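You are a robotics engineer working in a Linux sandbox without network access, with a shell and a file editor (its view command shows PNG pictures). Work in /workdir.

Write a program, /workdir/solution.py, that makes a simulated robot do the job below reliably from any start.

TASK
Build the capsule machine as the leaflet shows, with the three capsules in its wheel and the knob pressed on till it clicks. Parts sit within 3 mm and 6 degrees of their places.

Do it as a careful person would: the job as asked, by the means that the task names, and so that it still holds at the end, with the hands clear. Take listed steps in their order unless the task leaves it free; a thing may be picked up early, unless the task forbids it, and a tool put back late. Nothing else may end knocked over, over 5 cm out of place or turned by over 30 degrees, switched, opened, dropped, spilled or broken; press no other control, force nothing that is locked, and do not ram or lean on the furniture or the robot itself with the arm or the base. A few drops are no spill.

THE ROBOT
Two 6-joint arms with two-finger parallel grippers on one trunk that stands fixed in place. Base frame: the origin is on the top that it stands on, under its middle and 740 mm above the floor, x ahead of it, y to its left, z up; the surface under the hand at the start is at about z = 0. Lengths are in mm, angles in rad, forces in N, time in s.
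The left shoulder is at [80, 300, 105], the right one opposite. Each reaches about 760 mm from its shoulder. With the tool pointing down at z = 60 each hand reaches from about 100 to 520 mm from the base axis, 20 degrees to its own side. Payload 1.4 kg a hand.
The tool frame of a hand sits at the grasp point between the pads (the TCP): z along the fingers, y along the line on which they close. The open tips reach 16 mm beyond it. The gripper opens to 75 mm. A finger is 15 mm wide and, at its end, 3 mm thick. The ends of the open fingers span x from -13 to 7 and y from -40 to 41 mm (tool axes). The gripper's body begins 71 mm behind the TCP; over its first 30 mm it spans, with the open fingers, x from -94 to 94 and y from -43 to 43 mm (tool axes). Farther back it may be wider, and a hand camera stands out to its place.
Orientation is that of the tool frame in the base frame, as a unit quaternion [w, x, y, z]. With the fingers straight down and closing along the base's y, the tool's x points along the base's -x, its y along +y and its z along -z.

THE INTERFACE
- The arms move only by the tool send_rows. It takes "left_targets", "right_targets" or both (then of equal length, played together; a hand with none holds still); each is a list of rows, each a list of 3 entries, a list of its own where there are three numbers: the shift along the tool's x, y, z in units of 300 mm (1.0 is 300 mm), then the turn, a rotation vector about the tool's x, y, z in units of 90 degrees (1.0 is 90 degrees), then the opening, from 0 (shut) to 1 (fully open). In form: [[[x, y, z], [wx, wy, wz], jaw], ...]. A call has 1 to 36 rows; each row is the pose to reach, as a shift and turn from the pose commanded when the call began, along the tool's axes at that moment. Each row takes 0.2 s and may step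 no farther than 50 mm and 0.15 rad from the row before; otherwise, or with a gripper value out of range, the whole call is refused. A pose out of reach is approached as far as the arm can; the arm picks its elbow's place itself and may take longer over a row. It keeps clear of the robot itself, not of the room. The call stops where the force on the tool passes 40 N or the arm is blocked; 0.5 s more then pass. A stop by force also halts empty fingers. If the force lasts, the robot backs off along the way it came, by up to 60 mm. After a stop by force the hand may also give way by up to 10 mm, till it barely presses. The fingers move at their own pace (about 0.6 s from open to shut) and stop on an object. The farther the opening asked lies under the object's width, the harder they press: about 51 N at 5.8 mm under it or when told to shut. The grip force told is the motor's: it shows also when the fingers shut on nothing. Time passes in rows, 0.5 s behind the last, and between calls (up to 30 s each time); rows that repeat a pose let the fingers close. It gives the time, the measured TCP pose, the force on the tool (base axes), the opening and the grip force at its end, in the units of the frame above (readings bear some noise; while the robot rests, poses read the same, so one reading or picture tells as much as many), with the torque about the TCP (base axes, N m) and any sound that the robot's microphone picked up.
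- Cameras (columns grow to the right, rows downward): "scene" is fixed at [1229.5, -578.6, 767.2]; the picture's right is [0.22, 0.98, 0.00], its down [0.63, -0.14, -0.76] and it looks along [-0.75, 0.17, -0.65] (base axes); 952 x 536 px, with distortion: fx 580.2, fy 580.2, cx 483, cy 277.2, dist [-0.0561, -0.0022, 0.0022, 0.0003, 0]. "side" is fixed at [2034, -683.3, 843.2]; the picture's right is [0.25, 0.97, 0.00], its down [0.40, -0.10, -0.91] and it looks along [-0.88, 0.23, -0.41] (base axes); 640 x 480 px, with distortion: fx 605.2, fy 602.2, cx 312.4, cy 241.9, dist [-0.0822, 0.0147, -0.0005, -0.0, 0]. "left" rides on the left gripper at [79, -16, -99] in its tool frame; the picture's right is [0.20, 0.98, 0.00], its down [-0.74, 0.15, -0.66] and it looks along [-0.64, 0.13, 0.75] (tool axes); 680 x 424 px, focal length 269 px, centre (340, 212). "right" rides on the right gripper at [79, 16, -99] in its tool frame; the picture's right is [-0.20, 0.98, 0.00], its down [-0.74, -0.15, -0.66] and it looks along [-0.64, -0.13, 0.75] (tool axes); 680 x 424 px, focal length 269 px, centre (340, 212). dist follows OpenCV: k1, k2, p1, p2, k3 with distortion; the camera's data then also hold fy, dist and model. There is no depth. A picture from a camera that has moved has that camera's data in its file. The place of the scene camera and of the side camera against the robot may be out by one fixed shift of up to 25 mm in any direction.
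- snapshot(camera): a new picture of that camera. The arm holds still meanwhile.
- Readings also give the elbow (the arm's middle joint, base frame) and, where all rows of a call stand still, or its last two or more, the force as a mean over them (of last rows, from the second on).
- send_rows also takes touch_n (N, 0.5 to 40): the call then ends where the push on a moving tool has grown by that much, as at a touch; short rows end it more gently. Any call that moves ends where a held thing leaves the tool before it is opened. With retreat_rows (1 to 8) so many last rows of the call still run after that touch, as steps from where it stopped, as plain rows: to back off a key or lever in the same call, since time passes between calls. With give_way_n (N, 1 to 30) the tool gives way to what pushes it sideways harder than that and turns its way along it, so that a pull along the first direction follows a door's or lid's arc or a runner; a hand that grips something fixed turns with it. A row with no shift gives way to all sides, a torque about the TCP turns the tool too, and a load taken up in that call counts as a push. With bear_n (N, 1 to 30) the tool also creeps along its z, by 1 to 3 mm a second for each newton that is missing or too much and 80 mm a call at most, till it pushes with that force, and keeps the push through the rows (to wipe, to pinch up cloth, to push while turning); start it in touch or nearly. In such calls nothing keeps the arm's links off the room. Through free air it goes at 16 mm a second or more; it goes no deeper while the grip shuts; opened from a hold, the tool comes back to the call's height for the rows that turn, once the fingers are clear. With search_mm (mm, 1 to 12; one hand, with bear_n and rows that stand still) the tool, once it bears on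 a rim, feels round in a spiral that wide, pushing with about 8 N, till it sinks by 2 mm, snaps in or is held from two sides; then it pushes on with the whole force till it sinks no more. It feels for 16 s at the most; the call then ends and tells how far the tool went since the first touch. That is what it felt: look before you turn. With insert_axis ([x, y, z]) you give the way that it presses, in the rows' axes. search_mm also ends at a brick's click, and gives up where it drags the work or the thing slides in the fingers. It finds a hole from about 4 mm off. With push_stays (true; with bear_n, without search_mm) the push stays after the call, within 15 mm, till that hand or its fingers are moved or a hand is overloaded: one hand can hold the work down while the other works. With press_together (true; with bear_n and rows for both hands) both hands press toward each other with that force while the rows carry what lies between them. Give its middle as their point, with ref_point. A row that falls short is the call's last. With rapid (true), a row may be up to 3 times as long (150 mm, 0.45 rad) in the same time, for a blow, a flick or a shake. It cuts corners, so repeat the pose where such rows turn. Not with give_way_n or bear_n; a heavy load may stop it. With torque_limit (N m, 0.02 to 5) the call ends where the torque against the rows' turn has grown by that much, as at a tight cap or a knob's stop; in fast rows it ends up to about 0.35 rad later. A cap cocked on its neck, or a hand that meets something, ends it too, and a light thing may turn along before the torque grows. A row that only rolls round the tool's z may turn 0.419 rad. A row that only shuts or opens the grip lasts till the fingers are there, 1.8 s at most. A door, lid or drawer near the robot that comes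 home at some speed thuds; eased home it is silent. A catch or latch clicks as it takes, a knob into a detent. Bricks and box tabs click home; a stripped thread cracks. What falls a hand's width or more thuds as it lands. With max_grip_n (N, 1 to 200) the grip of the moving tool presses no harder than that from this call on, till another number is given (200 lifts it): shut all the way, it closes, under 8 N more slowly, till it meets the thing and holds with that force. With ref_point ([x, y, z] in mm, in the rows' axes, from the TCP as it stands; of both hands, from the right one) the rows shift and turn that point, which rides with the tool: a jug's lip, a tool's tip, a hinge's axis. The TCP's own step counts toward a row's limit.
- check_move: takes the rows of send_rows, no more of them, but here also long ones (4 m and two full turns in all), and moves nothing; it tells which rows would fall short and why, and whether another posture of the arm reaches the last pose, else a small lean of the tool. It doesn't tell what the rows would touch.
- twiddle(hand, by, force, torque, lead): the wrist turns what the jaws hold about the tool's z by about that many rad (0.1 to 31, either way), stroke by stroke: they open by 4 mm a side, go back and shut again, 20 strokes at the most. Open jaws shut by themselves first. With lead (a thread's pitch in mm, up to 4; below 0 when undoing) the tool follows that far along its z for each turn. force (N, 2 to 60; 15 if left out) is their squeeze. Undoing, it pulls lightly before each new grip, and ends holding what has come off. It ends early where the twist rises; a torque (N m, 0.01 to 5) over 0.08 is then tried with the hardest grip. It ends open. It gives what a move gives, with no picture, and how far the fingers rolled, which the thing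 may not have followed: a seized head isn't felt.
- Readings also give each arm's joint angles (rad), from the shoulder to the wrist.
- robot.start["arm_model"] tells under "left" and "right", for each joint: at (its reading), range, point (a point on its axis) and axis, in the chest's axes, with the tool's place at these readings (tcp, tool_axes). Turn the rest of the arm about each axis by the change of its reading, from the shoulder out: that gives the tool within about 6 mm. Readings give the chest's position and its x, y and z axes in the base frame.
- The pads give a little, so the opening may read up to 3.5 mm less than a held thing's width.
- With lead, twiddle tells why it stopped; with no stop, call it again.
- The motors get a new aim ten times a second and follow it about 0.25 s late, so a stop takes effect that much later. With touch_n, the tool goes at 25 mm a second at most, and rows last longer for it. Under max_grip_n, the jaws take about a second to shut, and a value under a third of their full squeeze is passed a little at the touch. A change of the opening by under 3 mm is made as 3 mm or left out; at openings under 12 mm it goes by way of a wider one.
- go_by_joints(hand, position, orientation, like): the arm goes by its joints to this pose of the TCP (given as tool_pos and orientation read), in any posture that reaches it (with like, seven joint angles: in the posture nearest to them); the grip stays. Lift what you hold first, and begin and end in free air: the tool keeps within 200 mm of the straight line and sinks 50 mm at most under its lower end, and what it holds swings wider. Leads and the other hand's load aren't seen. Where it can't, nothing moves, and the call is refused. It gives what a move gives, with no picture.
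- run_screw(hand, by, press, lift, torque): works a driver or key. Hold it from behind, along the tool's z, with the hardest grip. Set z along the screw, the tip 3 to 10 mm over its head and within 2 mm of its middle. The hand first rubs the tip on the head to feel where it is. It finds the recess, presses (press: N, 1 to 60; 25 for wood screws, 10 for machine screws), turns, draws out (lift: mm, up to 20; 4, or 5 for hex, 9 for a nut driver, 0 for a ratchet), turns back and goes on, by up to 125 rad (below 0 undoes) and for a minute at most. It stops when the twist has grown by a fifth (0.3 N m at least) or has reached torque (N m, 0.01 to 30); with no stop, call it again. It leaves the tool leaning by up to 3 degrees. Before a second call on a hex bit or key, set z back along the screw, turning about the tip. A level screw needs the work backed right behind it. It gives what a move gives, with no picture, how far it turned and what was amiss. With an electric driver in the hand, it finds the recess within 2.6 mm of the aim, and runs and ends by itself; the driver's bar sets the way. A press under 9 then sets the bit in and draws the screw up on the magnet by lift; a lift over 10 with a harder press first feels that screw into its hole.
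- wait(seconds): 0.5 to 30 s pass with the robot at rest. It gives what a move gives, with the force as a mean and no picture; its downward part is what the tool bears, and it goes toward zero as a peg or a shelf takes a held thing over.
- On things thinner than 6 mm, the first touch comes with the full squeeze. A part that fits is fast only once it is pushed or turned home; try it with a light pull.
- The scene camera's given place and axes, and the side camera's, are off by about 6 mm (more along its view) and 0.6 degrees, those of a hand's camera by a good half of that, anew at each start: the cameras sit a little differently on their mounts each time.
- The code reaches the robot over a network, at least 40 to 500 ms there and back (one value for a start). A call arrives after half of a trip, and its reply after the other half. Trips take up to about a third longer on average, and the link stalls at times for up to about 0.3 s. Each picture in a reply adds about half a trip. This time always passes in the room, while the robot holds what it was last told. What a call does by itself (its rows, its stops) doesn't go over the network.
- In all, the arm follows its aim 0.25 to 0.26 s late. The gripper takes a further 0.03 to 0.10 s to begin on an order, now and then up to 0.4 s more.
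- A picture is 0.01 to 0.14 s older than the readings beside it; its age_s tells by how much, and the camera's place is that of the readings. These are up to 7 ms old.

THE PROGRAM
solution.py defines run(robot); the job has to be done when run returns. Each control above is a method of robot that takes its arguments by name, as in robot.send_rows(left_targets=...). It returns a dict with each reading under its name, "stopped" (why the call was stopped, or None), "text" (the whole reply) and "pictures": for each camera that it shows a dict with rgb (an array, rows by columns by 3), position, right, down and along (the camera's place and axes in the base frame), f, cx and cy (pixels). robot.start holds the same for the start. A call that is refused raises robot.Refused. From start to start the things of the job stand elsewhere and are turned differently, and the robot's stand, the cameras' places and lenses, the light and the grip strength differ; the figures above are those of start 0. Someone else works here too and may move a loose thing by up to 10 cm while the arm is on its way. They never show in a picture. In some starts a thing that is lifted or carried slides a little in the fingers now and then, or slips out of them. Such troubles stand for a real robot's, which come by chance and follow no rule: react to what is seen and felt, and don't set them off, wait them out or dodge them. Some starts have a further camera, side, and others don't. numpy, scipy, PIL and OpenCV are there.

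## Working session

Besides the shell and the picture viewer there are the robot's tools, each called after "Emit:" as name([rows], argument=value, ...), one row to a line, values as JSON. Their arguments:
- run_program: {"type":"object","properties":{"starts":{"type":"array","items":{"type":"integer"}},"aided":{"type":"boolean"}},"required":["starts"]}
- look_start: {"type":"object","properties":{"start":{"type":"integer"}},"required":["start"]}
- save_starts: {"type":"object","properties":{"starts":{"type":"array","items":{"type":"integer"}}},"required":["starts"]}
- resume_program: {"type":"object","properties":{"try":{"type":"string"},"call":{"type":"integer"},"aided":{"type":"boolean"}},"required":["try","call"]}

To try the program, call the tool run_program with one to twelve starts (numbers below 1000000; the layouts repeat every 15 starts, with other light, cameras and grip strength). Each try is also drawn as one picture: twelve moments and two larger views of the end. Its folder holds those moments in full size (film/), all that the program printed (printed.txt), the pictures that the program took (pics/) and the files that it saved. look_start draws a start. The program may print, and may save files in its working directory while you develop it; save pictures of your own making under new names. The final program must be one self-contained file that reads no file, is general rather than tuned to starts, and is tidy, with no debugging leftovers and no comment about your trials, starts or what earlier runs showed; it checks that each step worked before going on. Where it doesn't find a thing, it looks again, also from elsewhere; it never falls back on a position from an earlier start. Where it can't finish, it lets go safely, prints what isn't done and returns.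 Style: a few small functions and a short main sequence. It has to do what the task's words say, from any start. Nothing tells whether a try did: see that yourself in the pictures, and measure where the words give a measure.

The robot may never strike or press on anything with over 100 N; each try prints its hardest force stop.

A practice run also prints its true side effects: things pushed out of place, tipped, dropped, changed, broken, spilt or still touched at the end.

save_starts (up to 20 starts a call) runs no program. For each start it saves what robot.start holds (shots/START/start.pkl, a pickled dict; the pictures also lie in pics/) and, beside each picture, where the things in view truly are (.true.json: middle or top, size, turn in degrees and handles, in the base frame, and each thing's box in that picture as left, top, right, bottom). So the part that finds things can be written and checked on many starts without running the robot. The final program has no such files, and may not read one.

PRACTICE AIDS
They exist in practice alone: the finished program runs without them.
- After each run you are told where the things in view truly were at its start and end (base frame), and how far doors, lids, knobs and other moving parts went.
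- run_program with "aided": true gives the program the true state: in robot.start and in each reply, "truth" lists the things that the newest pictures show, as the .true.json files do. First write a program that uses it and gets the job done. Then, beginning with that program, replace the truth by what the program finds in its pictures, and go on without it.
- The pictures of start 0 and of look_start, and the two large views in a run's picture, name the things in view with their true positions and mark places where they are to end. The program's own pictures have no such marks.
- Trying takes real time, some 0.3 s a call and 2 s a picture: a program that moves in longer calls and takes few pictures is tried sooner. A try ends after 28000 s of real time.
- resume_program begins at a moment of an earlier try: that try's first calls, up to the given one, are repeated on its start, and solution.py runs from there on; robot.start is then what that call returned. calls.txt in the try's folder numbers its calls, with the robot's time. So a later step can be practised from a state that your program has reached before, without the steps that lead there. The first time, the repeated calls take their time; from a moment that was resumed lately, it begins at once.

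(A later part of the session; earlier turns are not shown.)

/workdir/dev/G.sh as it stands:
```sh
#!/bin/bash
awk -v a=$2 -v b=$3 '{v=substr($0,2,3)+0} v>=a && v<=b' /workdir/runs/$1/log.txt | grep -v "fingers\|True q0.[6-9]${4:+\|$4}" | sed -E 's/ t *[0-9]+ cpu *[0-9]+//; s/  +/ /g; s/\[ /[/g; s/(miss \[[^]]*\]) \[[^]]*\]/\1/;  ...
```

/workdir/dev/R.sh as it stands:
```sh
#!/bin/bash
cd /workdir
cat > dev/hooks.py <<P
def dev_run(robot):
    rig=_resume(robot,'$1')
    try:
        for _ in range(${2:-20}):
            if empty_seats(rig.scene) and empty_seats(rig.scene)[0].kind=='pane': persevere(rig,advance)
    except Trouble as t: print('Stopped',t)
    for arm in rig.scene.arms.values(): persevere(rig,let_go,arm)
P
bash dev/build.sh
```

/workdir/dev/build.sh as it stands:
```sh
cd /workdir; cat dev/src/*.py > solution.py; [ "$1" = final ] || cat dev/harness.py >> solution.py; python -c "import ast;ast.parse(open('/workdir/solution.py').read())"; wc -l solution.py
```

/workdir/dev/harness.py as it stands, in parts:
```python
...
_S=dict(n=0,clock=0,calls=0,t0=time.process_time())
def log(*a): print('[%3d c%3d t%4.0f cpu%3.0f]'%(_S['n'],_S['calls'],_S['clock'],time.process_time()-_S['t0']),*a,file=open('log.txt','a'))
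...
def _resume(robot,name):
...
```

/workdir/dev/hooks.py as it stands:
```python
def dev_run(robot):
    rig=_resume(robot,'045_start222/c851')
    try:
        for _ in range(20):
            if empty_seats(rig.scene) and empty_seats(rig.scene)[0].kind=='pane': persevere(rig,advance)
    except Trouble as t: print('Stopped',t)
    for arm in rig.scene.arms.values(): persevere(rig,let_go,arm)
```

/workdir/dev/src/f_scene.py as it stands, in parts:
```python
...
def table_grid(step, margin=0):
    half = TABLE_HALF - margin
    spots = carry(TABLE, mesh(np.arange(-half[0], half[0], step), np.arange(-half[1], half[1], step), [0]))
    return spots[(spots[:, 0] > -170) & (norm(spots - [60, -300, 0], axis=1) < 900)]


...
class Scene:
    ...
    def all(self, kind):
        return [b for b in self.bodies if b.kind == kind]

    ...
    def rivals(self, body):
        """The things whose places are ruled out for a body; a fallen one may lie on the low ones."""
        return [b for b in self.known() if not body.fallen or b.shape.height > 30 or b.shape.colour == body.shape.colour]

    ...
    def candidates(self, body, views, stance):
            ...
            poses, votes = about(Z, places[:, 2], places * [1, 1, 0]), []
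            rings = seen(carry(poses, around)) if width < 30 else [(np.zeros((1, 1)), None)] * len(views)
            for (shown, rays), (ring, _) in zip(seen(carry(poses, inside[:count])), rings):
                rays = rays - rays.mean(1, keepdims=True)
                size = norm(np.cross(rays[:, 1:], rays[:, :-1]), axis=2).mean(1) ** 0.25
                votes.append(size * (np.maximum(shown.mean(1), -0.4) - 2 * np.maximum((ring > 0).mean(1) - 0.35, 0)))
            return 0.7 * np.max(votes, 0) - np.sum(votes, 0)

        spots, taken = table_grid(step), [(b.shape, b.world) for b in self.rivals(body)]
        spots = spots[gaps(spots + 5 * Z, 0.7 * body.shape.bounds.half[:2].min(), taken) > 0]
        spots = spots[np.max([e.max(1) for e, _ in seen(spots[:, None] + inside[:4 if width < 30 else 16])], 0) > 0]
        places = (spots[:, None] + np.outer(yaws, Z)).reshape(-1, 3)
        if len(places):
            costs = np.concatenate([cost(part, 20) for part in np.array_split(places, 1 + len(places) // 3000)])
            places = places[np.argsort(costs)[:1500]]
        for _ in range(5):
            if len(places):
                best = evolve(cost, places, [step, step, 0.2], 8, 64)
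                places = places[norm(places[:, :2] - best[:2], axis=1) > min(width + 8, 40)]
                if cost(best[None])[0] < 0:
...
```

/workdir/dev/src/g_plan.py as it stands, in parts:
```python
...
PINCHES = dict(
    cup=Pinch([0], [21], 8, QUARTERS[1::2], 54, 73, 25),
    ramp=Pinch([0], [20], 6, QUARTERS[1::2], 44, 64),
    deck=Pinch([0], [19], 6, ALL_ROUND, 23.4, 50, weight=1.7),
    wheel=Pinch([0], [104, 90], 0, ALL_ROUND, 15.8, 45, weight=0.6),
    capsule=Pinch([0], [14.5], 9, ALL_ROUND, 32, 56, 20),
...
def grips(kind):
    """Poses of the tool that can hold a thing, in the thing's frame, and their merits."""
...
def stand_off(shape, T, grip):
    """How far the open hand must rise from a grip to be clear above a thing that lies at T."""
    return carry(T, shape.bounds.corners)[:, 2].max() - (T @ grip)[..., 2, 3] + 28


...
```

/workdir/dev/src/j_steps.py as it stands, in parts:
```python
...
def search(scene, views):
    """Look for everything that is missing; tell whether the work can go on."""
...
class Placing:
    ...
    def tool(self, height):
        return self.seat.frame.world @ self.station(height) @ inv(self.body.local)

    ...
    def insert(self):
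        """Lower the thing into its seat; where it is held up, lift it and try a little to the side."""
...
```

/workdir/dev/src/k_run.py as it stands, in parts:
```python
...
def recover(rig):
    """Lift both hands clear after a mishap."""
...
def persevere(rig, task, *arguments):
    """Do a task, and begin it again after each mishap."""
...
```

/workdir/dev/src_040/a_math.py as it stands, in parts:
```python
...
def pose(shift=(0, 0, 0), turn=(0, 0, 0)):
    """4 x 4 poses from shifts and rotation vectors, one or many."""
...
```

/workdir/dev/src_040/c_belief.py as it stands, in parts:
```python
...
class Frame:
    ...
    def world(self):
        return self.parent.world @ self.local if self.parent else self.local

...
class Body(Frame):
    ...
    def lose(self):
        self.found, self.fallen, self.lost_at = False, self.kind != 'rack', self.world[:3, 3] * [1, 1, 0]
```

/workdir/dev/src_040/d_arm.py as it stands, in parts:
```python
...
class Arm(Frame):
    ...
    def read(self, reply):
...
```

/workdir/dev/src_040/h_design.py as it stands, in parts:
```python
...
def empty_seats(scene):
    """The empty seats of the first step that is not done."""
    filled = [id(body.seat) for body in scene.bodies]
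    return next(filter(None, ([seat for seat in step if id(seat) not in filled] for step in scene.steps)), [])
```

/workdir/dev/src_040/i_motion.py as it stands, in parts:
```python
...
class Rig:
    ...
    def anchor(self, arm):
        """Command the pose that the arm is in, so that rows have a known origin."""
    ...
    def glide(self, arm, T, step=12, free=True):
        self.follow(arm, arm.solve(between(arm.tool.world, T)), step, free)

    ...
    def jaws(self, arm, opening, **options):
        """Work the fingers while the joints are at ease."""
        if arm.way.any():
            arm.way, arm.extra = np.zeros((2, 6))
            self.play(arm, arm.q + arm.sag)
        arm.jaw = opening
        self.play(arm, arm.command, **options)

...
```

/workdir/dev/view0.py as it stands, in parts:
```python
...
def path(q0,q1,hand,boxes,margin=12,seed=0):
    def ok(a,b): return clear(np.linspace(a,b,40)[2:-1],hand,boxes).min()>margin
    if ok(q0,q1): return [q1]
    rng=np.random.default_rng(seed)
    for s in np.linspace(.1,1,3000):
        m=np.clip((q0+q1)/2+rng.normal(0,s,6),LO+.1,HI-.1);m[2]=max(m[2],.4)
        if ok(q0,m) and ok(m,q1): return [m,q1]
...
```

View /workdir/tmp/a.png

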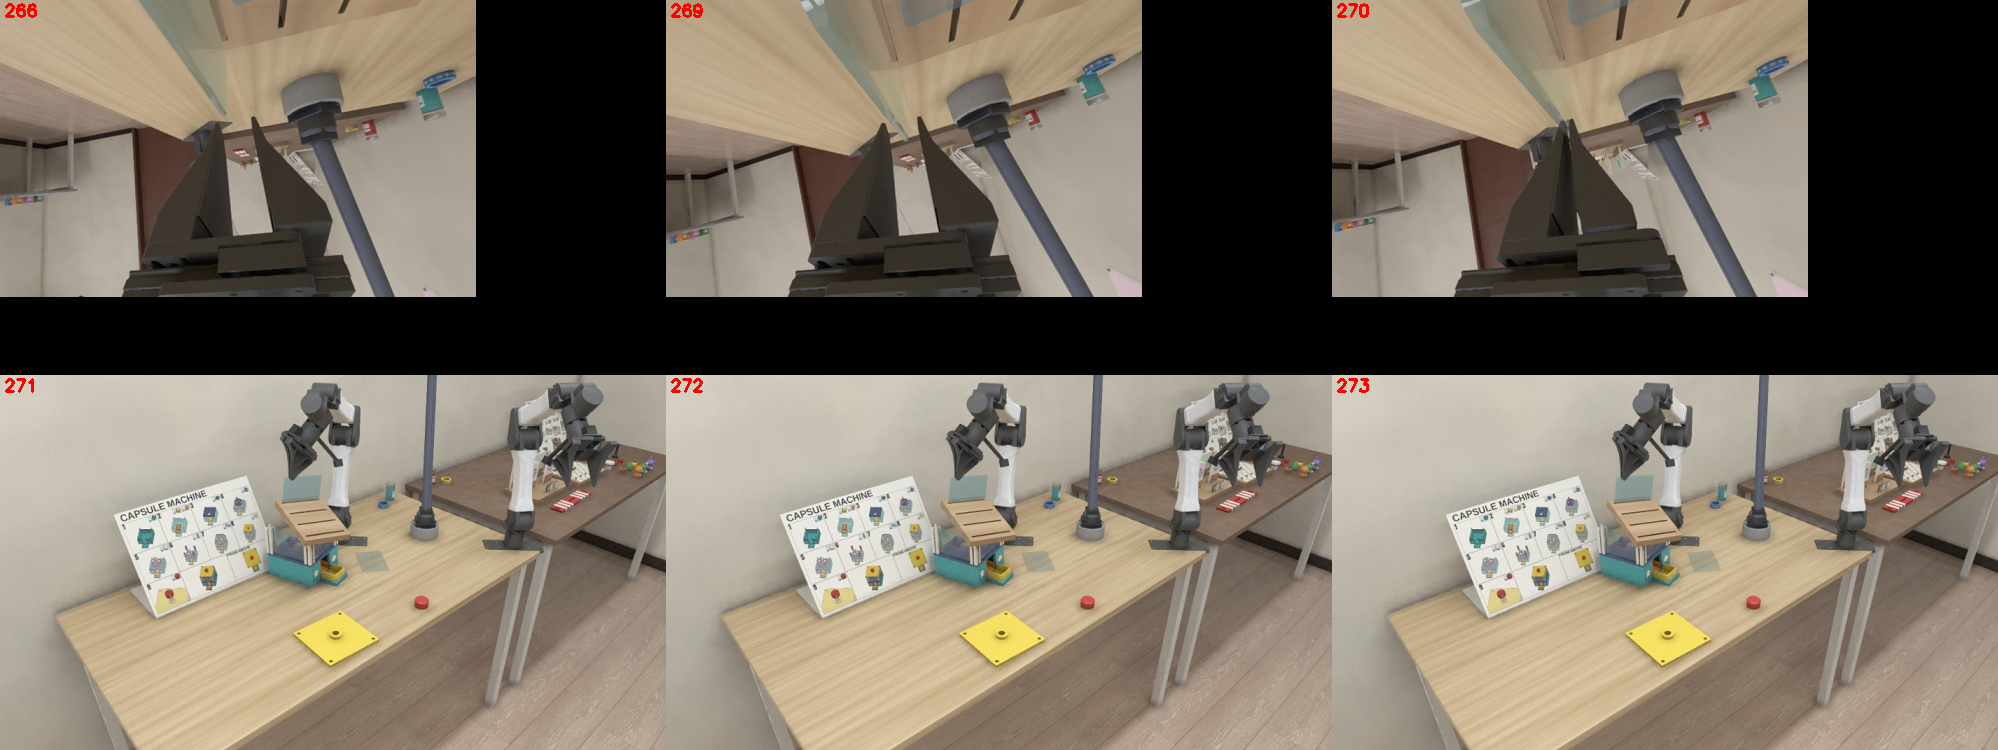

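```bash
cd /workdir && cat > tmp/lifts.py <<'E'
import glob,re,numpy as np
rows=[]
for f in sorted(glob.glob('runs/0[34]*/log.txt')):
    L=open(f).read().split('\n');kind=None
    for i,l in enumerate(L):
        m=re.search(r'PLAN (\w+?)\d? (\w+) merit (\S+) tilt (\d+) grip \[([^\]]*)\]',l)
        if m: kind=m[1];pl=m[0]
        if 'GRASP' in l and kind=='pane':
            m=re.search(r'move . (\d+) to .*?miss \[([^\]]*)\] \[([^\]]*)\] F \[([^\]]*)\]',L[i+1])
            if m:
                v=lambda s:np.array(s.split(),float)
                rows.append((f[5:17],int(m[1]),v(m[2]),v(m[3]),v(m[4]),pl,l.split('GRASP')[1][:70]))
print(len(rows))
rows.sort(key=lambda r:-np.linalg.norm(r[2]))
for r in rows[:14]: print(r[0],r[1],r[2],r[3],r[4],r[5][5:])
print(np.percentile([r[1] for r in rows],[0,1,5,10,50]),np.percentile([r[4][2] for r in rows],[0,1,5,10,50,90]),np.percentile([np.abs(r[3]).max() for r in rows],[50,90,99]))
E
python tmp/lifts.py; sed -n 120,300p dev/src/g_plan.py
```

```text
117
047_start222 18 [ 9.5  6.1 -6.5] [-0.2  0.3  0.6 -3.4 -0.  -0.7] [-0. -0. -6.] pane3 right merit 41 tilt 40 grip [-31.  -0.  88.]
040_start219 45 [-0.4  2.3 -5. ] [ 0.1  0.1  0.8 -0.5  0.2 -0.1] [-0.  0. -3.] pane2 left merit 33 tilt 64 grip [-20.   0.  66.]
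034_start188 45 [ 0.5 -4.3 -2.2] [-0.3 -0.4  0.9 -0.  -0.   0.1] [-0.  1. -2.] pane1 right merit 37 tilt 0 grip [-20.   0.  66.]
040_start223 45 [ 1.5  1.3 -4.1] [ 0.2  0.4 -0.1  0.5  0.1  0. ] [ 0. -1. -2.] pane2 left merit 31 tilt 64 grip [20.  0. 66.]
034_start188 45 [ 0.   1.3 -3.2] [ 0.2  0.1  0.4 -0.1  0.3 -0.1] [-1. -1. -2.] pane3 left merit 42 tilt 56 grip [ 0.  0. 66.]
037_start207 45 [-0.1 -2.1 -2.7] [-0.2  0.1  0.5 -0.2 -0.  -0.1] [ 0.  0. -2.] pane3 right merit 42 tilt 32 grip [20.  0. 66.]
040_start234 45 [ 0.3  0.  -3.3] [-0.1  0.4  0.4 -0.5 -0.1  0.1] [-0. -0. -2.] pane1 right merit 32 tilt 24 grip [-20.   0.  54.]
034_start173 45 [ 0.8  1.7 -2.7] [ 0.2 -0.   0.5 -0.3  0.2  0.3] [-0.  0. -3.] pane3 left merit 42 tilt 56 grip [ 0.  0. 66.]
040_start213 45 [-0.2 -2.2 -2.3] [-0.2  0.3  0.3  0.   0.1 -0.1] [-0.  0. -2.] pane1 right merit 43 tilt 24 grip [-20.   0.  54.]
036_start208 45 [-0.2 -1.3 -2.9] [-0.1  0.4  0.3 -0.  -0.  -0. ] [ 1. -1. -2.] pane2 right merit 43 tilt 32 grip [20.  0. 66.]
034_start188 45 [2.6 0.9 1.5] [ 0.   0.  -0.1 -0.6  0.1 -0. ] [-0. -0. -3.] pane0 right merit 29 tilt 24 grip [20.  0. 54.]
034_start173 45 [ 0.1 -2.  -2.2] [-0.2 -0.   0.5 -0.1 -0.   0.2] [-0.  0. -2.] pane0 right merit 29 tilt 16 grip [ 0.  0. 42.]
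035_start173 45 [-1.1  0.8 -2.5] [-0.   0.   0.3  0.1  0.3 -0. ] [-1.  0. -3.] pane3 left merit 42 tilt 56 grip [ 0.  0. 66.]
044_start222 45 [-0.1 -2.1 -1.8] [-0.3 -0.1  0.5 -0.3 -0.  -0.4] [-1.  1. -2.] pane2 right merit 41 tilt 32 grip [20.  0. 66.]
[18.   42.48 45.   45.   45.  ] [-6. -4. -3. -3. -2. -2.] [0.3   0.5   0.884]
        k = (cost[best] + hidden + (FAR - gap) / 25 + 100 * (gap < 20)).argmin()
        if gap[k] >= 20:
            return q[best[k]]
    raise Trouble(f'no place to look from for the {arm.hand} arm')


# ---------------------------------------------------------------- grips

ALL_ROUND = np.arange(24) * 15 * DEG
Pinch = namedtuple('Pinch', 'xs zs pad yaws width opening force weight', defaults=[200, 0.3])
PINCHES = dict(
    cup=Pinch([0], [21], 8, QUARTERS[1::2], 54, 73, 25),
    ramp=Pinch([0], [20], 6, QUARTERS[1::2], 44, 64),
    deck=Pinch([0], [19], 6, ALL_ROUND, 23.4, 50, weight=1.7),
    wheel=Pinch([0], [104, 90], 0, ALL_ROUND, 15.8, 45, weight=0.6),
    capsule=Pinch([0], [14.5], 9, ALL_ROUND, 32, 56, 20),
    post=Pinch([0], [57, 70, 45, 33, 21], 9, mesh(QUARTERS, np.radians([0, 30, 45, 60])).sum(1), 22, 44),
    pane=Pinch([0, -20, 20, -40, 40], [66, 54, 42, 30, 77], 0, QUARTERS[::2], 3, 22),
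    lid=Pinch([0], [14], 8.5, ALL_ROUND, 31.6, 54, weight=1.9),
    knob=Pinch([0], [13], 8, ALL_ROUND, 38.4, 62))
Seat = namedtuple('Seat', 'kind frame place entry home drops detour leans', defaults=[1.8, (0,), 0, (0,)])
Plan = namedtuple('Plan', 'merit arm body grip seat goal')


def symmetries(kind):
    return about(Z, np.arange(0, 360, PERIOD.get(kind, 360) or 15) * DEG)


def bulge(kind, grip):
    """How much wider a thing is in this grip than across its flats; a post may be held by its corners."""
    return (kind == 'post') * PINCHES[kind].width * (np.abs(grip[..., :2, 1]).sum(-1) - 1)


@functools.cache
def grips(kind):
    """Poses of the tool that can hold a thing, in the thing's frame, and their merits."""
    pinch = PINCHES[kind]
    x, z, yaw, tilt = mesh(pinch.xs, pinch.zs, pinch.yaws, np.arange(-88, 89, 8) * DEG).T
    raised = 2 * np.abs(np.sin(2 * tilt)) * (kind == 'lid')
    pad = pinch.pad + 14 * (kind == 'pane') * (z > 70)
    tools = about(Z, yaw, np.c_[x, 0 * x, z + raised]) @ about(Y, np.pi - tilt) @ up(-pad)
    hand = hand_balls(pinch.opening, 1)
    points = carry(tools, hand[:, :3]).reshape(-1, 3)
    gap = gaps(points, np.tile(hand[:, 3] + 6 * (hand[:, 2] < -60), len(tools)), [(SHAPES[kind], np.eye(4))])
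    free = gap.reshape(len(tools), -1).min(1) > 0
    return tools[free], -(3 * tilt ** 2 + 0.04 * np.abs(pinch.zs[0] - z) + 0.08 * np.abs(x) + bulge(kind, tools))[free]


def stand_off(shape, T, grip):
    """How far the open hand must rise from a grip to be clear above a thing that lies at T."""
    return carry(T, shape.bounds.corners)[:, 2].max() - (T @ grip)[..., 2, 3] + 28


def ease(scene, arm, body, tools, rise, opening, sway=np.eye(4)):
    """How freely the arm holds a thing at these poses of the tool and rises from them; -inf if it cannot."""
    flat = tools.reshape(-1, 4, 4)
    _, first, back = np.unique(flat.reshape(-1, 16).round(2) + 0.0, axis=0, return_index=True, return_inverse=True)
    heights = np.outer(np.broadcast_to(rise, tools.shape[:-2]).ravel()[first], [0, 0.4, 1, 1]) + [0, 0, 0, 40]
    sways = np.array([np.eye(4), np.eye(4), sway, sway])
    q, higher = np.split(arm.solve(sways @ up(heights) @ flat[first, None]), [3], axis=1)
    room, gap = slack(q).min(1), np.zeros(len(q))
    able = (room > 0.02) & (slack(q[:, 0]) > 0.05)
    if able.any():
        gap[able] = clearance(scene, arm, q[able], opening, [body, scene.other(arm)], floor=-10).min(1)
    merit = 40 * np.minimum(room, 0.25) + 1.2 * np.minimum(gap, 14) - 2 * np.abs(q[:, 0, 4]) - 2 * (arm.side < 0)
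    merit -= 12 * np.maximum(0.95 - q[..., 2].min(1), 0) + 1.5 * np.maximum(8 - gap, 0) + 150 * np.maximum(0.1 - room, 0)
    merit -= np.clip(2 - 30 * slack(higher[:, 0]), 0, 5)
    return np.where(gap > 2, merit, -np.inf)[back.ravel()].reshape(tools.shape[:-2])


def takes(scene, arm, body, T):
    """The merit of each grip for taking up a thing that lies at T. One that was tried there before counts less;
    a pane is taken by its very edge if another one may have fallen against it."""
    tools, merit = grips(body.kind)
    if body.kind == 'pane':
        merit = merit - 35 * ((tools[:, 2, 3] > 70) == all(pane.found for pane in scene.all('pane')))
    for tried in body.tried:
        merit = merit - 10 * np.exp(-norm(twist(inv(tried) @ T @ tools) / spread(40, 30), axis=1) ** 2)
    return merit + ease(scene, arm, body, T @ tools, stand_off(body.shape, T, tools) - 10, PINCHES[body.kind].opening)


def entries(scene, arm, body, seat, tools, drops):
    """For each lean that a thing may have at a seat's mouth: the merit of lowering it to these poses of the tool."""
    mouth, rise = seat.frame.world @ seat.place @ up(seat.entry), np.maximum(seat.entry + 6 - drops, 24)
    return np.array([ease(scene, arm, body, tools, rise, PINCHES[body.kind].width + 8,
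                          mouth @ about(X, lean * DEG) @ inv(mouth)) - 0.4 * abs(lean) for lean in seat.leans])


def puts(scene, arm, body, seat, tools):
    """For each grip: the merit of putting a thing on a seat, and the thing's pose there at which it is let go."""
    drops = np.array(seat.drops)[:, None]
    goals = seat.place @ up(drops) @ symmetries(body.kind)
    firm = (bulge(body.kind, tools) < 4) | (seat.frame is scene.table)
    merit = np.full((len(tools), *goals.shape[:2]), -np.inf)
    merit[firm] = entries(scene, arm, body, seat, seat.frame.world @ goals @ tools[firm, None, None], drops).max(0)
    merit = (merit - 0.25 * drops).reshape(len(tools), -1)
    return merit.max(1), goals.reshape(-1, 4, 4)[merit.argmax(1)]


def best_plan(arm, body, seat, tools, take, put):
    k = (take + put[0]).argmax()
    return Plan(take[k] + put[0][k], arm, body, tools[k], seat, put[1][k])


def free_spots(scene, body):
    """Seats on which a thing can be put down for a while."""
    if body.kind == 'pane':
        taken = [pane.local[1, 3] for pane in scene.group(scene.rack)[1:]]
        return [Seat('pane', scene.rack, pose((0, y, 10)), 13, 6) for y in SLOTS if all(abs(y - t) > 20 for t in taken)]
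    spots = carry(TABLE, mesh(np.arange(-430, 510, 25), np.arange(-120, 300 - body.shape.bounds.half[0], 25), [0]))
    spots = spots[norm(spots, axis=1) > 220]
    room = gaps(spots + 5 * Z, norm(body.shape.skin[:, :2], axis=1).max() + 8, scene.obstacles(body))
    handy = 520 if body.kind == 'wheel' else 400
    cost = np.abs(norm(spots - [60, -300, 0], axis=1) - handy) + 0.15 * norm(spots - body.world[:3, 3], axis=1)
    cost, seats = np.where(room > 0, cost - 4 * room, np.inf), []
    while len(seats) < 24 and np.isfinite(cost.min()):
        seats.append(spots[cost.argmin()])
        cost[norm(spots - seats[-1], axis=1) < 70] = np.inf
    yaws = [0] if len(PINCHES[body.kind].yaws) > 4 else np.arange(0, PERIOD.get(body.kind, 360), 30) * DEG
    stances = [*about(Z, yaws), *(about(Z, QUARTERS) @ LYING['post'] if body.fallen and body.kind == 'post' else [])]
    return [Seat(body.kind, scene.table, pose(spot) @ stance, 10, 12) for spot in seats for stance in stances]


def share_out(plans, bodies, seats):
    """One plan for each seat, with a different thing for each, so that none of them is poor."""
    table = [[max((p for p in plans if p.body is body and p.seat is seat), key=lambda p: p.merit) for seat in seats]
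             for body in bodies]
    cost = [[np.exp(-max(plan.merit, -10) / 15) for plan in row] for row in table]
    return [table[i][j] for i, j in zip(*linear_sum_assignment(cost))]


def holds(scene, arm, body):
    """The grips in which an arm can have a thing, and their merits."""
    if arm.held is body:
        return inv(body.local)[None], np.full(1, 30)
    return grips(body.kind)[0], takes(scene, arm, body, body.world)


def plan_move(scene, bodies, seats):
    """A move of one of the things: to the hardest of the seats, or to a spot for a new grip."""
    arms = scene.arms.values()
    held = [arm.held for arm in arms if arm.held]
    onward = [(arm, seat, puts(scene, arm, bodies[0], seat, grips(seat.kind)[0])) for arm in arms for seat in seats]
    starts = [(arm, body, *holds(scene, arm, body)) for arm in arms for body in bodies if body is not scene.other(arm).held]
    plans = [best_plan(arm, body, seat, grip, take, puts(scene, arm, body, seat, grip) if body in held else put)
             for arm, body, grip, take in starts for same, seat, put in onward if same is arm]
    plans = [plan for plan in share_out(plans, bodies, seats) if plan.body in (held or bodies)]
    direct = min(plans, key=lambda p: (p.merit < 24, abs(p.merit - 24)))
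    if direct.merit >= 24:
        return direct
    plans = [direct]
    arm, body, grip, take = max(starts, key=lambda start: start[3].max())
    for spot in free_spots(scene, body):
        if len(plans) > 6 and max(plan.merit for plan in plans) > 24:
            break
        first = best_plan(arm, body, spot, grip, take, puts(scene, arm, body, spot, grip))
        if first.merit > 0:
            again = {a: takes(scene, a, body, spot.frame.world @ spot.place) for a in arms}
            second = max((again[a] + put[0]).max() for a, _, put in onward)
            merit = min(first.merit, second - 10) + 0.1 * first.merit - 4
            plans.append(first._replace(merit=merit * (0.5 if spot.frame is scene.rack else 1)))
    return max(plans, key=lambda p: p.merit)


def plan_aside(scene, arm, body, *shunned):
    """A move that puts a thing on a free spot, well away from the shunned things."""
    tools, take = holds(scene, arm, body)
    plans = [best_plan(arm, body, spot, tools, take, puts(scene, arm, body, spot, tools)) for spot in free_spots(scene, body)
             if all(norm(spot.place[:3, 3] - other.world[:3, 3]) > 130 for other in shunned)]
    best = max(plans, key=lambda plan: min(plan.merit, take.max() + 15), default=None)
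    if best is None or not np.isfinite(best.merit):
        raise Trouble(f'no place to set the {body.kind} down')
    return best


def plan_next(scene, bodies, seats):
    """The next move toward filling the seats; a loose thing that hems a part in is put aside first."""
    plan = plan_move(scene, bodies, seats)
    body, loose = plan.body, [b for b in scene.known() if b.kind in PINCHES and b.parent is None and b not in bodies]
    loose.sort(key=lambda other: norm(other.seen_from(body)[:3, 3]))
    for other in loose[:3] if plan.merit < 8 and not plan.arm.held else []:
```

```bash
cd /workdir && rm -rf runs/047_start222/pics runs/047_start222/v*.pkl; ls runs/046_start222/c*.pkl; grep -n "TROUBLE\|ADVANCE\|said\|DROPPED" runs/046_start222/log.txt | cut -c1-150; bash dev/R.sh 046_start222/c854 5
```

```text
runs/046_start222/c717.pkl
runs/046_start222/c779.pkl
runs/046_start222/c854.pkl
1:[224 c717 t1056 cpu  0] ADVANCE pane
120:[239 c779 t1148 cpu  9] ADVANCE pane
250:[256 c854 t1251 cpu 16] ADVANCE pane
400:[277 c937 t1385 cpu 25]    said ['stopped in row 8 (right hand): the held thing left the tool; the commanded pose is now the measured one']
401:[277 c938 t1386 cpu 25] TROUBLE the right hand has lost its load
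2325 solution.py
```

Emit:
resume_program(try="046_start222", call=854)

```text
start 222: the program ran to its end; ended at 1435 s after 114 calls; force stops 0; side effects: none; picture: runs/048_start222/film.png
truly, at the start (base frame, mm): machine housing middle [323.0, -308.0, 54.0], turned 129.0 degrees; capsule ramp middle [220.0, 100.0, 20.0], turned -164.0 degrees; catch cup middle [398.0, -154.0, 14.0], turned 37.0 degrees; deck plate middle [417.0, -496.0, 14.0], turned 130.0 degrees; dosing wheel middle [546.0, -610.0, 59.0], turned 43.0 degrees; prize capsule middle [656.0, -478.0, 15.0], turned -143.0 degrees; prize capsule middle [713.0, -536.0, 15.0], turned -133.0 degrees; prize capsule middle [684.0, -616.0, 15.0], turned -137.0 degrees; grooved post middle [293.0, -37.0, 47.0], turned 150.0 degrees; window pane middle [260.0, -95.0, 52.0], turned 135.0 degrees; grooved post middle [152.0, -33.0, 47.0], turned 151.0 degrees; window pane middle [225.0, -130.0, 52.0], turned 135.0 degrees; grooved post middle [55.0, -127.0, 47.0], turned 106.0 degrees; window pane middle [189.0, -165.0, 52.0], turned 135.0 degrees; grooved post middle [2.0, -102.0, 47.0], turned 104.0 degrees; window pane middle [153.0, -200.0, 52.0], turned 135.0 degrees
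truly, at the end (base frame, mm): machine housing middle [323.0, -308.0, 54.0], turned 129.0 degrees; capsule ramp middle [334.0, -300.0, 30.0], turned 129.0 degrees; catch cup middle [383.0, -261.0, 20.0], turned 129.0 degrees; deck plate middle [299.0, -327.0, 86.0], turned 129.0 degrees; dosing wheel middle [300.0, -326.0, 139.0], turned 129.0 degrees; prize capsule middle [271.0, -347.0, 95.0], turned -106.0 degrees; prize capsule middle [286.0, -291.0, 95.0], turned -106.0 degrees; grooved post middle [310.0, -231.0, 127.0], turned 130.0 degrees; window pane middle [258.0, -274.0, 122.0], turned 39.0 degrees; grooved post middle [204.0, -317.0, 127.0], turned 39.0 degrees; window pane middle [247.0, -370.0, 122.0], turned 129.0 degrees; grooved post middle [289.0, -423.0, 127.0], turned 39.0 degrees; window pane middle [342.0, -379.0, 122.0], turned 39.0 degrees; grooved post middle [395.0, -337.0, 127.0], turned -51.0 degrees; window pane middle [353.0, -285.0, 122.0], turned 129.0 degrees; machine roof middle [593.0, -273.0, 9.0], turned 132.0 degrees
```

```bash
cd /workdir && rm -rf runs/048_start222/pics runs/048_start222/v*.pkl; tail -22 runs/046_start222/log.txt | cut -c1-170 | head -12; tail -3 runs/046_start222/calls.txt; python - <<'E'
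import cv2
im=cv2.imread('/workdir/runs/046_start222/film.png');print(im.shape)
import glob;print(sorted(glob.glob('/workdir/runs/046_start222/film/*'))[-4:])
cv2.imwrite('/workdir/tmp/a.png',im[600:])
E
```

```text
    self.follow(arm, path, 36)
    ~~~~~~~~~~~^^^^^^^^^^^^^^^
  File "<string>", line 13, in follow
  File "solution.py", line 2132, in new
    def new(*a,**k): return f(old,*a,**k)
                            ~^^^^^^^^^^^^
  File "solution.py", line 2175, in _
    t=old(rig,arm,path,*a,**k);A,B=arm.links(path[-1])[6],arm.tool.world
  File "solution.py", line 1595, in follow
    self.play(arm, arm.commands(path, push), step)
    ~~~~~~~~~^^^^^^^^^^^^^^^^^^^^^^^^^^^^^^^^^^^^^
  File "solution.py", line 2132, in new
936 1382.2 s snapshot
937 1385.0 s send_rows
938 1385.9 s go_by_joints
(1000, 1280, 3)
['/workdir/runs/046_start222/film/08_1299s.png', '/workdir/runs/046_start222/film/09_1312s.png', '/workdir/runs/046_start222/film/10_1343s.png', '/workdir/runs/046_start222/film/11_1386s.png']
```

View /workdir/tmp/a.png

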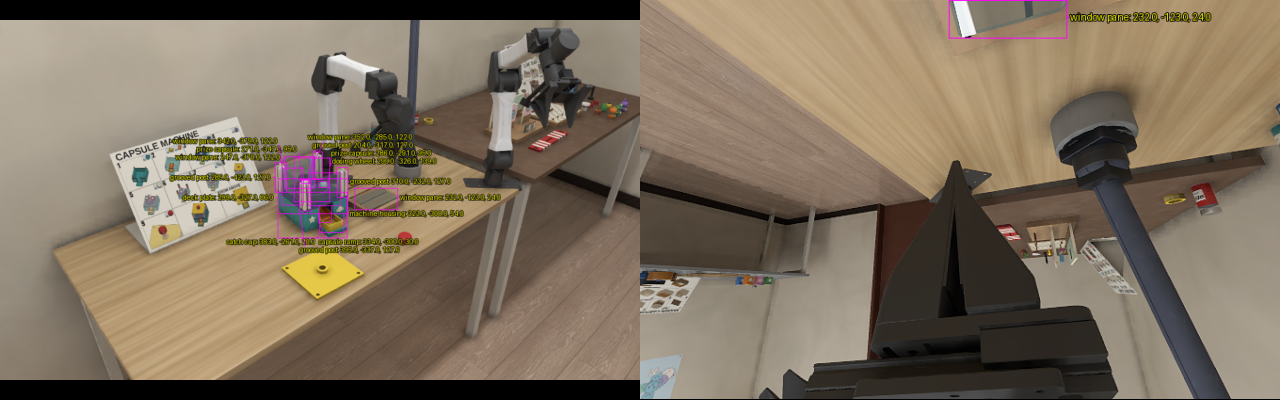

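```bash
cd /workdir && cat > dev/hooks_slip.py <<'P'
def slipped(robot,state,n,calls):
    rig=_resume(robot,state);_S.update(n=n,calls=calls)
    for arm in rig.scene.arms.values():
        arm.read(robot.start)
        if arm.held: arm.held.lose();arm.held=None;rig.anchor(arm)
    recover(rig);return rig
def panes(rig,n):
    try:
        for _ in range(n):
            if empty_seats(rig.scene) and empty_seats(rig.scene)[0].kind=='pane': persevere(rig,advance)
    except Trouble as t: print('Stopped',t)
P
cp dev/hooks_slip.py dev/hooks.py; echo "def dev_run(robot): panes(slipped(robot,'046_start222/v277',277,938),4)" >> dev/hooks.py; bash dev/build.sh
```

```text
2325 solution.py
```

Emit:
resume_program(try="046_start222", call=938)

```text
start 222: the program ran to its end; ended at 1491 s after 50 calls; force stops 0; side effects: caps pane is still touched; picture: runs/049_start222/film.png
truly, at the start (base frame, mm): machine housing middle [323.0, -308.0, 54.0], turned 129.0 degrees; capsule ramp middle [220.0, 100.0, 20.0], turned -164.0 degrees; catch cup middle [398.0, -154.0, 14.0], turned 37.0 degrees; deck plate middle [417.0, -496.0, 14.0], turned 130.0 degrees; dosing wheel middle [546.0, -610.0, 59.0], turned 43.0 degrees; prize capsule middle [656.0, -478.0, 15.0], turned -143.0 degrees; prize capsule middle [713.0, -536.0, 15.0], turned -133.0 degrees; prize capsule middle [684.0, -616.0, 15.0], turned -137.0 degrees; grooved post middle [293.0, -37.0, 47.0], turned 150.0 degrees; window pane middle [260.0, -95.0, 52.0], turned 135.0 degrees; grooved post middle [152.0, -33.0, 47.0], turned 151.0 degrees; window pane middle [225.0, -130.0, 52.0], turned 135.0 degrees; grooved post middle [55.0, -127.0, 47.0], turned 106.0 degrees; window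 pane middle [189.0, -165.0, 52.0], turned 135.0 degrees; grooved post middle [2.0, -102.0, 47.0], turned 104.0 degrees; window pane middle [153.0, -200.0, 52.0], turned 135.0 degrees
truly, at the end (base frame, mm): machine housing middle [323.0, -308.0, 54.0], turned 129.0 degrees; capsule ramp middle [334.0, -300.0, 30.0], turned 129.0 degrees; catch cup middle [383.0, -261.0, 20.0], turned 129.0 degrees; deck plate middle [299.0, -327.0, 86.0], turned 129.0 degrees; dosing wheel middle [299.0, -326.0, 139.0], turned 129.0 degrees; prize capsule middle [271.0, -347.0, 95.0], turned -106.0 degrees; prize capsule middle [286.0, -291.0, 95.0], turned -107.0 degrees; prize capsule middle [324.0, -347.0, 95.0], turned -136.0 degrees; grooved post middle [310.0, -232.0, 127.0], turned 129.0 degrees; window pane middle [248.0, -491.0, 420.0], turned -46.0 degrees; grooved post middle [204.0, -317.0, 127.0], turned 38.0 degrees; window pane middle [247.0, -370.0, 122.0], turned 128.0 degrees; grooved post middle [289.0, -423.0, 127.0], turned 39.0 degrees; window pane middle [342.0, -379.0, 122.0], turned 39.0 degrees; grooved post middle [395.0, -337.0, 127.0], turned -51.0 degrees; window pane middle [352.0, -285.0, 122.0], turned 129.0 degrees
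Trying again: the fallen pane cannot be taken up
Trying again: the fallen pane cannot be taken up
Trying again: the fallen pane cannot be taken up
Trying again: the fallen pane cannot be taken up
Trying again: the fallen pane cannot be taken up
Stopped the fallen pane cannot be taken up
```

```bash
cd /workdir && grep -n "PLAN\|TROUBLE\|ADVANCE\|GRASP\|find\|RELEASE\|Error\|END" runs/049_start222/log.txt | sed -E 's/ t *[0-9]+ cpu *[0-9]+//' | cut -c1-150 | head -30; sed -n 1,116p dev/src/c_belief.py | grep -n -A12 "def leeway\|def rest\|def lose"; grep -n "rack\|pane" dev/src/b_shapes.py
```

```text
5:[277 c944] ADVANCE pane
22:[280 c949] find pane3 True 76.8 -441.8 27.0 1.1 -99.0 -140.0
23:[280 c949] PLAN plan_scoop right merit -inf tilt 0 from [  90. -268.   41.] to False
24:[280 c949] PLAN plan_scoop left merit 18 tilt 20 from [  90. -268.   41.] to [-57.  49.  24.]
25:[280 c949] PLAN plan_slide right merit -inf tilt 70 from [  90. -268.   41.] to [-57.  49.  24.]
26:[280 c949] PLAN plan_slide left merit -inf tilt 70 from [  90. -268.   41.] to [-57.  49.  24.]
27:[280 c949] TROUBLE the fallen pane cannot be taken up
32:[280 c954] ADVANCE pane
43:[282 c956] TROUBLE no place to look from for the right arm
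48:[283 c957] find pane3 True 28.7 -373.3 27.0 106.0 17.2 -4.7
49:[283 c957] PLAN plan_scoop right merit -6 tilt 20 from [  69. -303.   15.] to [57. 49. 24.]
50:[283 c957] PLAN plan_scoop left merit 18 tilt 20 from [  69. -303.   15.] to [-57.  25.  24.]
51:[283 c957] PLAN plan_slide right merit -inf tilt 73 from [  69. -303.   15.] to [-57.  25.  24.]
52:[283 c957] PLAN plan_slide left merit -inf tilt 73 from [  69. -303.   15.] to [-57.  25.  24.]
53:[283 c957] TROUBLE the fallen pane cannot be taken up
58:[283 c961] ADVANCE pane
69:[285 c963] TROUBLE no place to look from for the right arm
73:[286 c964] find pane3 False 
74:[286 c964] TROUBLE no place to look from for the right arm
78:[287 c965] find pane3 False 
79:[287 c965] TROUBLE no place to look from for the right arm
85:[288 c966] find pane3 True 40.9 -371.4 33.8 106.1 17.2 -3.9
86:[288 c966] PLAN plan_scoop right merit -inf tilt 0 from [  76. -292.   21.] to False
87:[288 c966] PLAN plan_scoop left merit 18 tilt 20 from [  76. -292.   21.] to [-57.  25.  24.]
88:[288 c966] PLAN plan_slide right merit -inf tilt 73 from [  76. -292.   21.] to [-57.  25.  24.]
89:[288 c966] PLAN plan_slide left merit -inf tilt 73 from [  76. -292.   21.] to [-57.  25.  24.]
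90:[288 c966] TROUBLE the fallen pane cannot be taken up
95:[288 c970] ADVANCE pane
106:[290 c972] TROUBLE no place to look from for the right arm
111:[291 c973] find pane3 True 12.7 -368.5 22.1 109.6 15.6 -6.3
102:    def leeway(self, T, shift, turn):
103-        """How far the body can be off when it rests near T; once it has fallen it may lie askew."""
104-        level = spread([shift, shift, 4 * self.fallen], [6 * self.fallen] * 2 + [turn]).reshape(2, 3)
105-        return self.free * np.sqrt(level ** 2 @ T[:3, :3] ** 2).ravel()
106-
107:    def rest(self, T, shift, turn):
108-        """Take the body to rest on the table near T."""
109-        self.fallen &= bool(T[2, 2] < 0.997 or T[2, 3] > 4)
110-        if not self.fallen:
111-            T = about(Z, np.arctan2(T[1, 0], T[0, 0]), T[:3, 3] * [1, 1, 0])
112-        self.put(None, T, self.leeway(T, shift, turn))
113-        self.found = True
114-
115:    def lose(self):
116-        self.found, self.fallen, self.lost_at = False, self.kind != 'rack', self.world[:3, 3] * [1, 1, 0]
160:    pane=Shape(('glass', box(-61, 61, -1.5, 1.5, 0, 83))),
161:    rack=Shape(('board', box(-75, 75, -92, 92, 0, 22.5), *[box(-63, 63, y - 2.6, y + 2.6, 10, 22.51) for y in SLOTS])),
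```

```bash
cd /workdir && rm -rf runs/049_start222/pics runs/049_start222/v*.pkl; python - <<'E'
import sys;sys.path.insert(0,'dev');from ed import sub
sub('f',"""        spots, taken = table_grid(step), [(b.shape, b.world) for b in self.rivals(body)]
""","""        spots, taken = table_grid(step), [(b.shape, b.world) for b in self.rivals(body)]
        if body.kind == 'pane':
            spots = spots[norm(spots - self.rack.world[:3, 3], axis=1) < 160]
""")
sub('g',"""    tools, merit = grips(body.kind)
    if body.kind == 'pane':
        merit = merit - 35 * ((tools[:, 2, 3] > 70) == all(pane.found for pane in scene.all('pane')))
""","""    tools, merit = grips(body.kind)
    rise = stand_off(body.shape, T, tools) - 10
    if body.kind == 'pane':
        merit = merit - 35 * ((tools[:, 2, 3] > 70) == all(pane.found for pane in scene.all('pane')))
        rise = np.maximum(rise, 35)
""")
sub('g',"T @ tools, stand_off(body.shape, T, tools) - 10, PINCHES","T @ tools, rise, PINCHES")
E
cat >> dev/hooks_slip.py <<'P'
def dropped(robot,state,n,calls,h):
    rig=_resume(robot,state);_S.update(n=n,calls=calls)
    for arm in rig.scene.arms.values():
        if arm.held:
            with contextlib.suppress(Trouble):
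                rig.glide(arm,pose(h)@arm.tool.world);rig.jaws(arm,12);arm.held.lose();arm.held=None
    recover(rig);return rig
P
cp dev/hooks_slip.py dev/hooks.py; echo "def dev_run(robot): panes(dropped(robot,'046_start222/v277',277,936,[-5,-12,5]),4)" >> dev/hooks.py; bash dev/build.sh
```

```text
2329 solution.py
```

Emit:
resume_program(try="046_start222", call=936)

```text
start 222: the program ran to its end; ended at 1513 s after 77 calls; force stops 0; side effects: none; picture: runs/050_start222/film.png
truly, at the start (base frame, mm): machine housing middle [323.0, -308.0, 54.0], turned 129.0 degrees; capsule ramp middle [220.0, 100.0, 20.0], turned -164.0 degrees; catch cup middle [398.0, -154.0, 14.0], turned 37.0 degrees; deck plate middle [417.0, -496.0, 14.0], turned 130.0 degrees; dosing wheel middle [546.0, -610.0, 59.0], turned 43.0 degrees; prize capsule middle [656.0, -478.0, 15.0], turned -143.0 degrees; prize capsule middle [713.0, -536.0, 15.0], turned -133.0 degrees; prize capsule middle [684.0, -616.0, 15.0], turned -137.0 degrees; grooved post middle [293.0, -37.0, 47.0], turned 150.0 degrees; window pane middle [260.0, -95.0, 52.0], turned 135.0 degrees; grooved post middle [152.0, -33.0, 47.0], turned 151.0 degrees; window pane middle [225.0, -130.0, 52.0], turned 135.0 degrees; grooved post middle [55.0, -127.0, 47.0], turned 106.0 degrees; window pane middle [189.0, -165.0, 52.0], turned 135.0 degrees; grooved post middle [2.0, -102.0, 47.0], turned 104.0 degrees; window pane middle [153.0, -200.0, 52.0], turned 135.0 degrees
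truly, at the end (base frame, mm): machine housing middle [323.0, -308.0, 54.0], turned 129.0 degrees; capsule ramp middle [334.0, -300.0, 30.0], turned 129.0 degrees; catch cup middle [383.0, -261.0, 20.0], turned 129.0 degrees; deck plate middle [299.0, -327.0, 86.0], turned 129.0 degrees; dosing wheel middle [300.0, -326.0, 139.0], turned 129.0 degrees; prize capsule middle [271.0, -347.0, 95.0], turned -106.0 degrees; prize capsule middle [286.0, -291.0, 95.0], turned -106.0 degrees; prize capsule middle [324.0, -347.0, 95.0], turned -136.0 degrees; grooved post middle [310.0, -232.0, 127.0], turned 129.0 degrees; window pane middle [209.0, -94.0, 24.0], turned 137.0 degrees; grooved post middle [204.0, -317.0, 127.0], turned 39.0 degrees; window pane middle [247.0, -370.0, 122.0], turned 129.0 degrees; grooved post middle [289.0, -423.0, 127.0], turned 39.0 degrees; window pane middle [342.0, -379.0, 122.0], turned 39.0 degrees; grooved post middle [395.0, -337.0, 127.0], turned -51.0 degrees; window pane middle [352.0, -285.0, 122.0], turned 129.0 degrees
```

```bash
cd /workdir && bash dev/G.sh 050_start222 277 286 | grep -v "None q0.00" | head -60; grep "PLAN plan_scoop left" runs/050_start222/log.txt | cut -c1-140
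```

```text
277 move r 14 to [235 -97 126] miss [-0.6 0.4 1.6] F [1 2 1]
277 move r 18 to [235 -96 146] miss [0.5 0.8 -0.2] F [-3 -2 -1]
277 move l 30 to [338 354 376] miss [0.2 2.7 1.3] F [-1 -1 -3]
277 move r 504 to [244 -495 454] miss [1.3 1.5 1.6] F [0 2 -4]
277 move l 30 to [338 353 347] miss [0.5 1.1 -0.1] F [0 1 4]
277 ADVANCE pane
278 view scene
279 view scene
279 move r 437 to [247 -163 170] miss [-1.2 -0.5 -0.1] F [1 1 1]
280 view right
280 find pane3 True 244.6 -112.7 23.4 85.3 -34.1 -34.5
280 PLAN plan_scoop right merit -inf tilt 0 from [4 17 23] to False
280 PLAN plan_scoop left merit 26 tilt 20 from [4 17 23] to [-57 49 24]
280 PLAN plan_slide right merit 27 tilt 90 from [4 17 23] to [-57 49 24]
280 PLAN plan_slide left merit 19 tilt 90 from [4 17 23] to [-57 49 24]
280 move r 110 to [216 -143 66] miss [2.5 1.6 0.4] F [-0 -0 2]
281 view right
281 move r 16 to [216 -143 51] miss [-2.5 -2.3 0.1] F [-1 1 1]
281 move r 3 to [216 -143 51] miss [1.5 1.1 0 ] F [-1 -0 -1]
281 move r 2 to [216 -143 51] miss [-1.3 0.5 -0.4] F [-2 -2 -0]
282 view right
282 move r 5 to [216 -143 45] miss [-0.7 -0.5 1.2] F [0 0 1]
282 move r 1 to [216 -143 45] miss [0.5 -0.3 -0.1] F [0 -1 0]
282 move r 6 to [216 -143 39] miss [0.6 -1 1.6] F [0 -2 8]
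282 move r 71 to [196 -76 39] miss [5.8 -16.6 2.3] F [1 -9 9]
282 move r 40 to [202 -93 81] miss [1.3 -2 -0.8] F [-0 1 -2]
282 ADVANCE pane
283 view scene
284 view scene
284 move r 100 to [196 -87 180] miss [0.6 -0.1 -1.9] F [-0 0 -1]
285 view right
285 find pane3 True 231.7 -68.7 24.2 85.6 -33.6 -32.9
285 PLAN plan_scoop right merit -inf tilt 0 from [-35 38 24] to False
285 PLAN plan_scoop left merit 27 tilt 20 from [-35 38 24] to [-57 25 24]
285 PLAN plan_slide right merit 27 tilt 90 from [-35 38 24] to [-57 25 24]
285 PLAN plan_slide left merit 25 tilt 90 from [-35 38 24] to [-57 25 24]
285 move r 112 to [204 -99 66] miss [1.5 1.3 0.3] F [0 -2 2]
286 view right
286 move r 15 to [204 -99 51] miss [0.1 -2.4 -0.5] F [0 0 2]
286 move r 2 to [204 -99 51] miss [2.5 1.2 0.4] F [3 0 1]
286 move r 3 to [204 -99 51] miss [-1.1 0.7 -1.5] F [2 1 -0]
286 move r 2 to [204 -99 51] miss [-1.3 -1.2 -1.1] F [-0 1 -2]
286 move r 2 to [204 -99 51] miss [1 0.1 0.9] F [0 -0 -2]
[280 c949 t1413 cpu  3] PLAN plan_scoop left merit 26 tilt 20 from [ 4. 17. 23.] to [-57.  49.  24.]
[285 c967 t1445 cpu  5] PLAN plan_scoop left merit 27 tilt 20 from [-35.  38.  24.] to [-57.  25.  24.]
[290 c986 t1470 cpu  8] PLAN plan_scoop left merit 27 tilt 20 from [-36.  39.  25.] to [-57.  25.  24.]
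[295 c1000 t1492 cpu 10] PLAN plan_scoop left merit 27 tilt 20 from [-36.  39.  24.] to [-57.  25.  24.]
```

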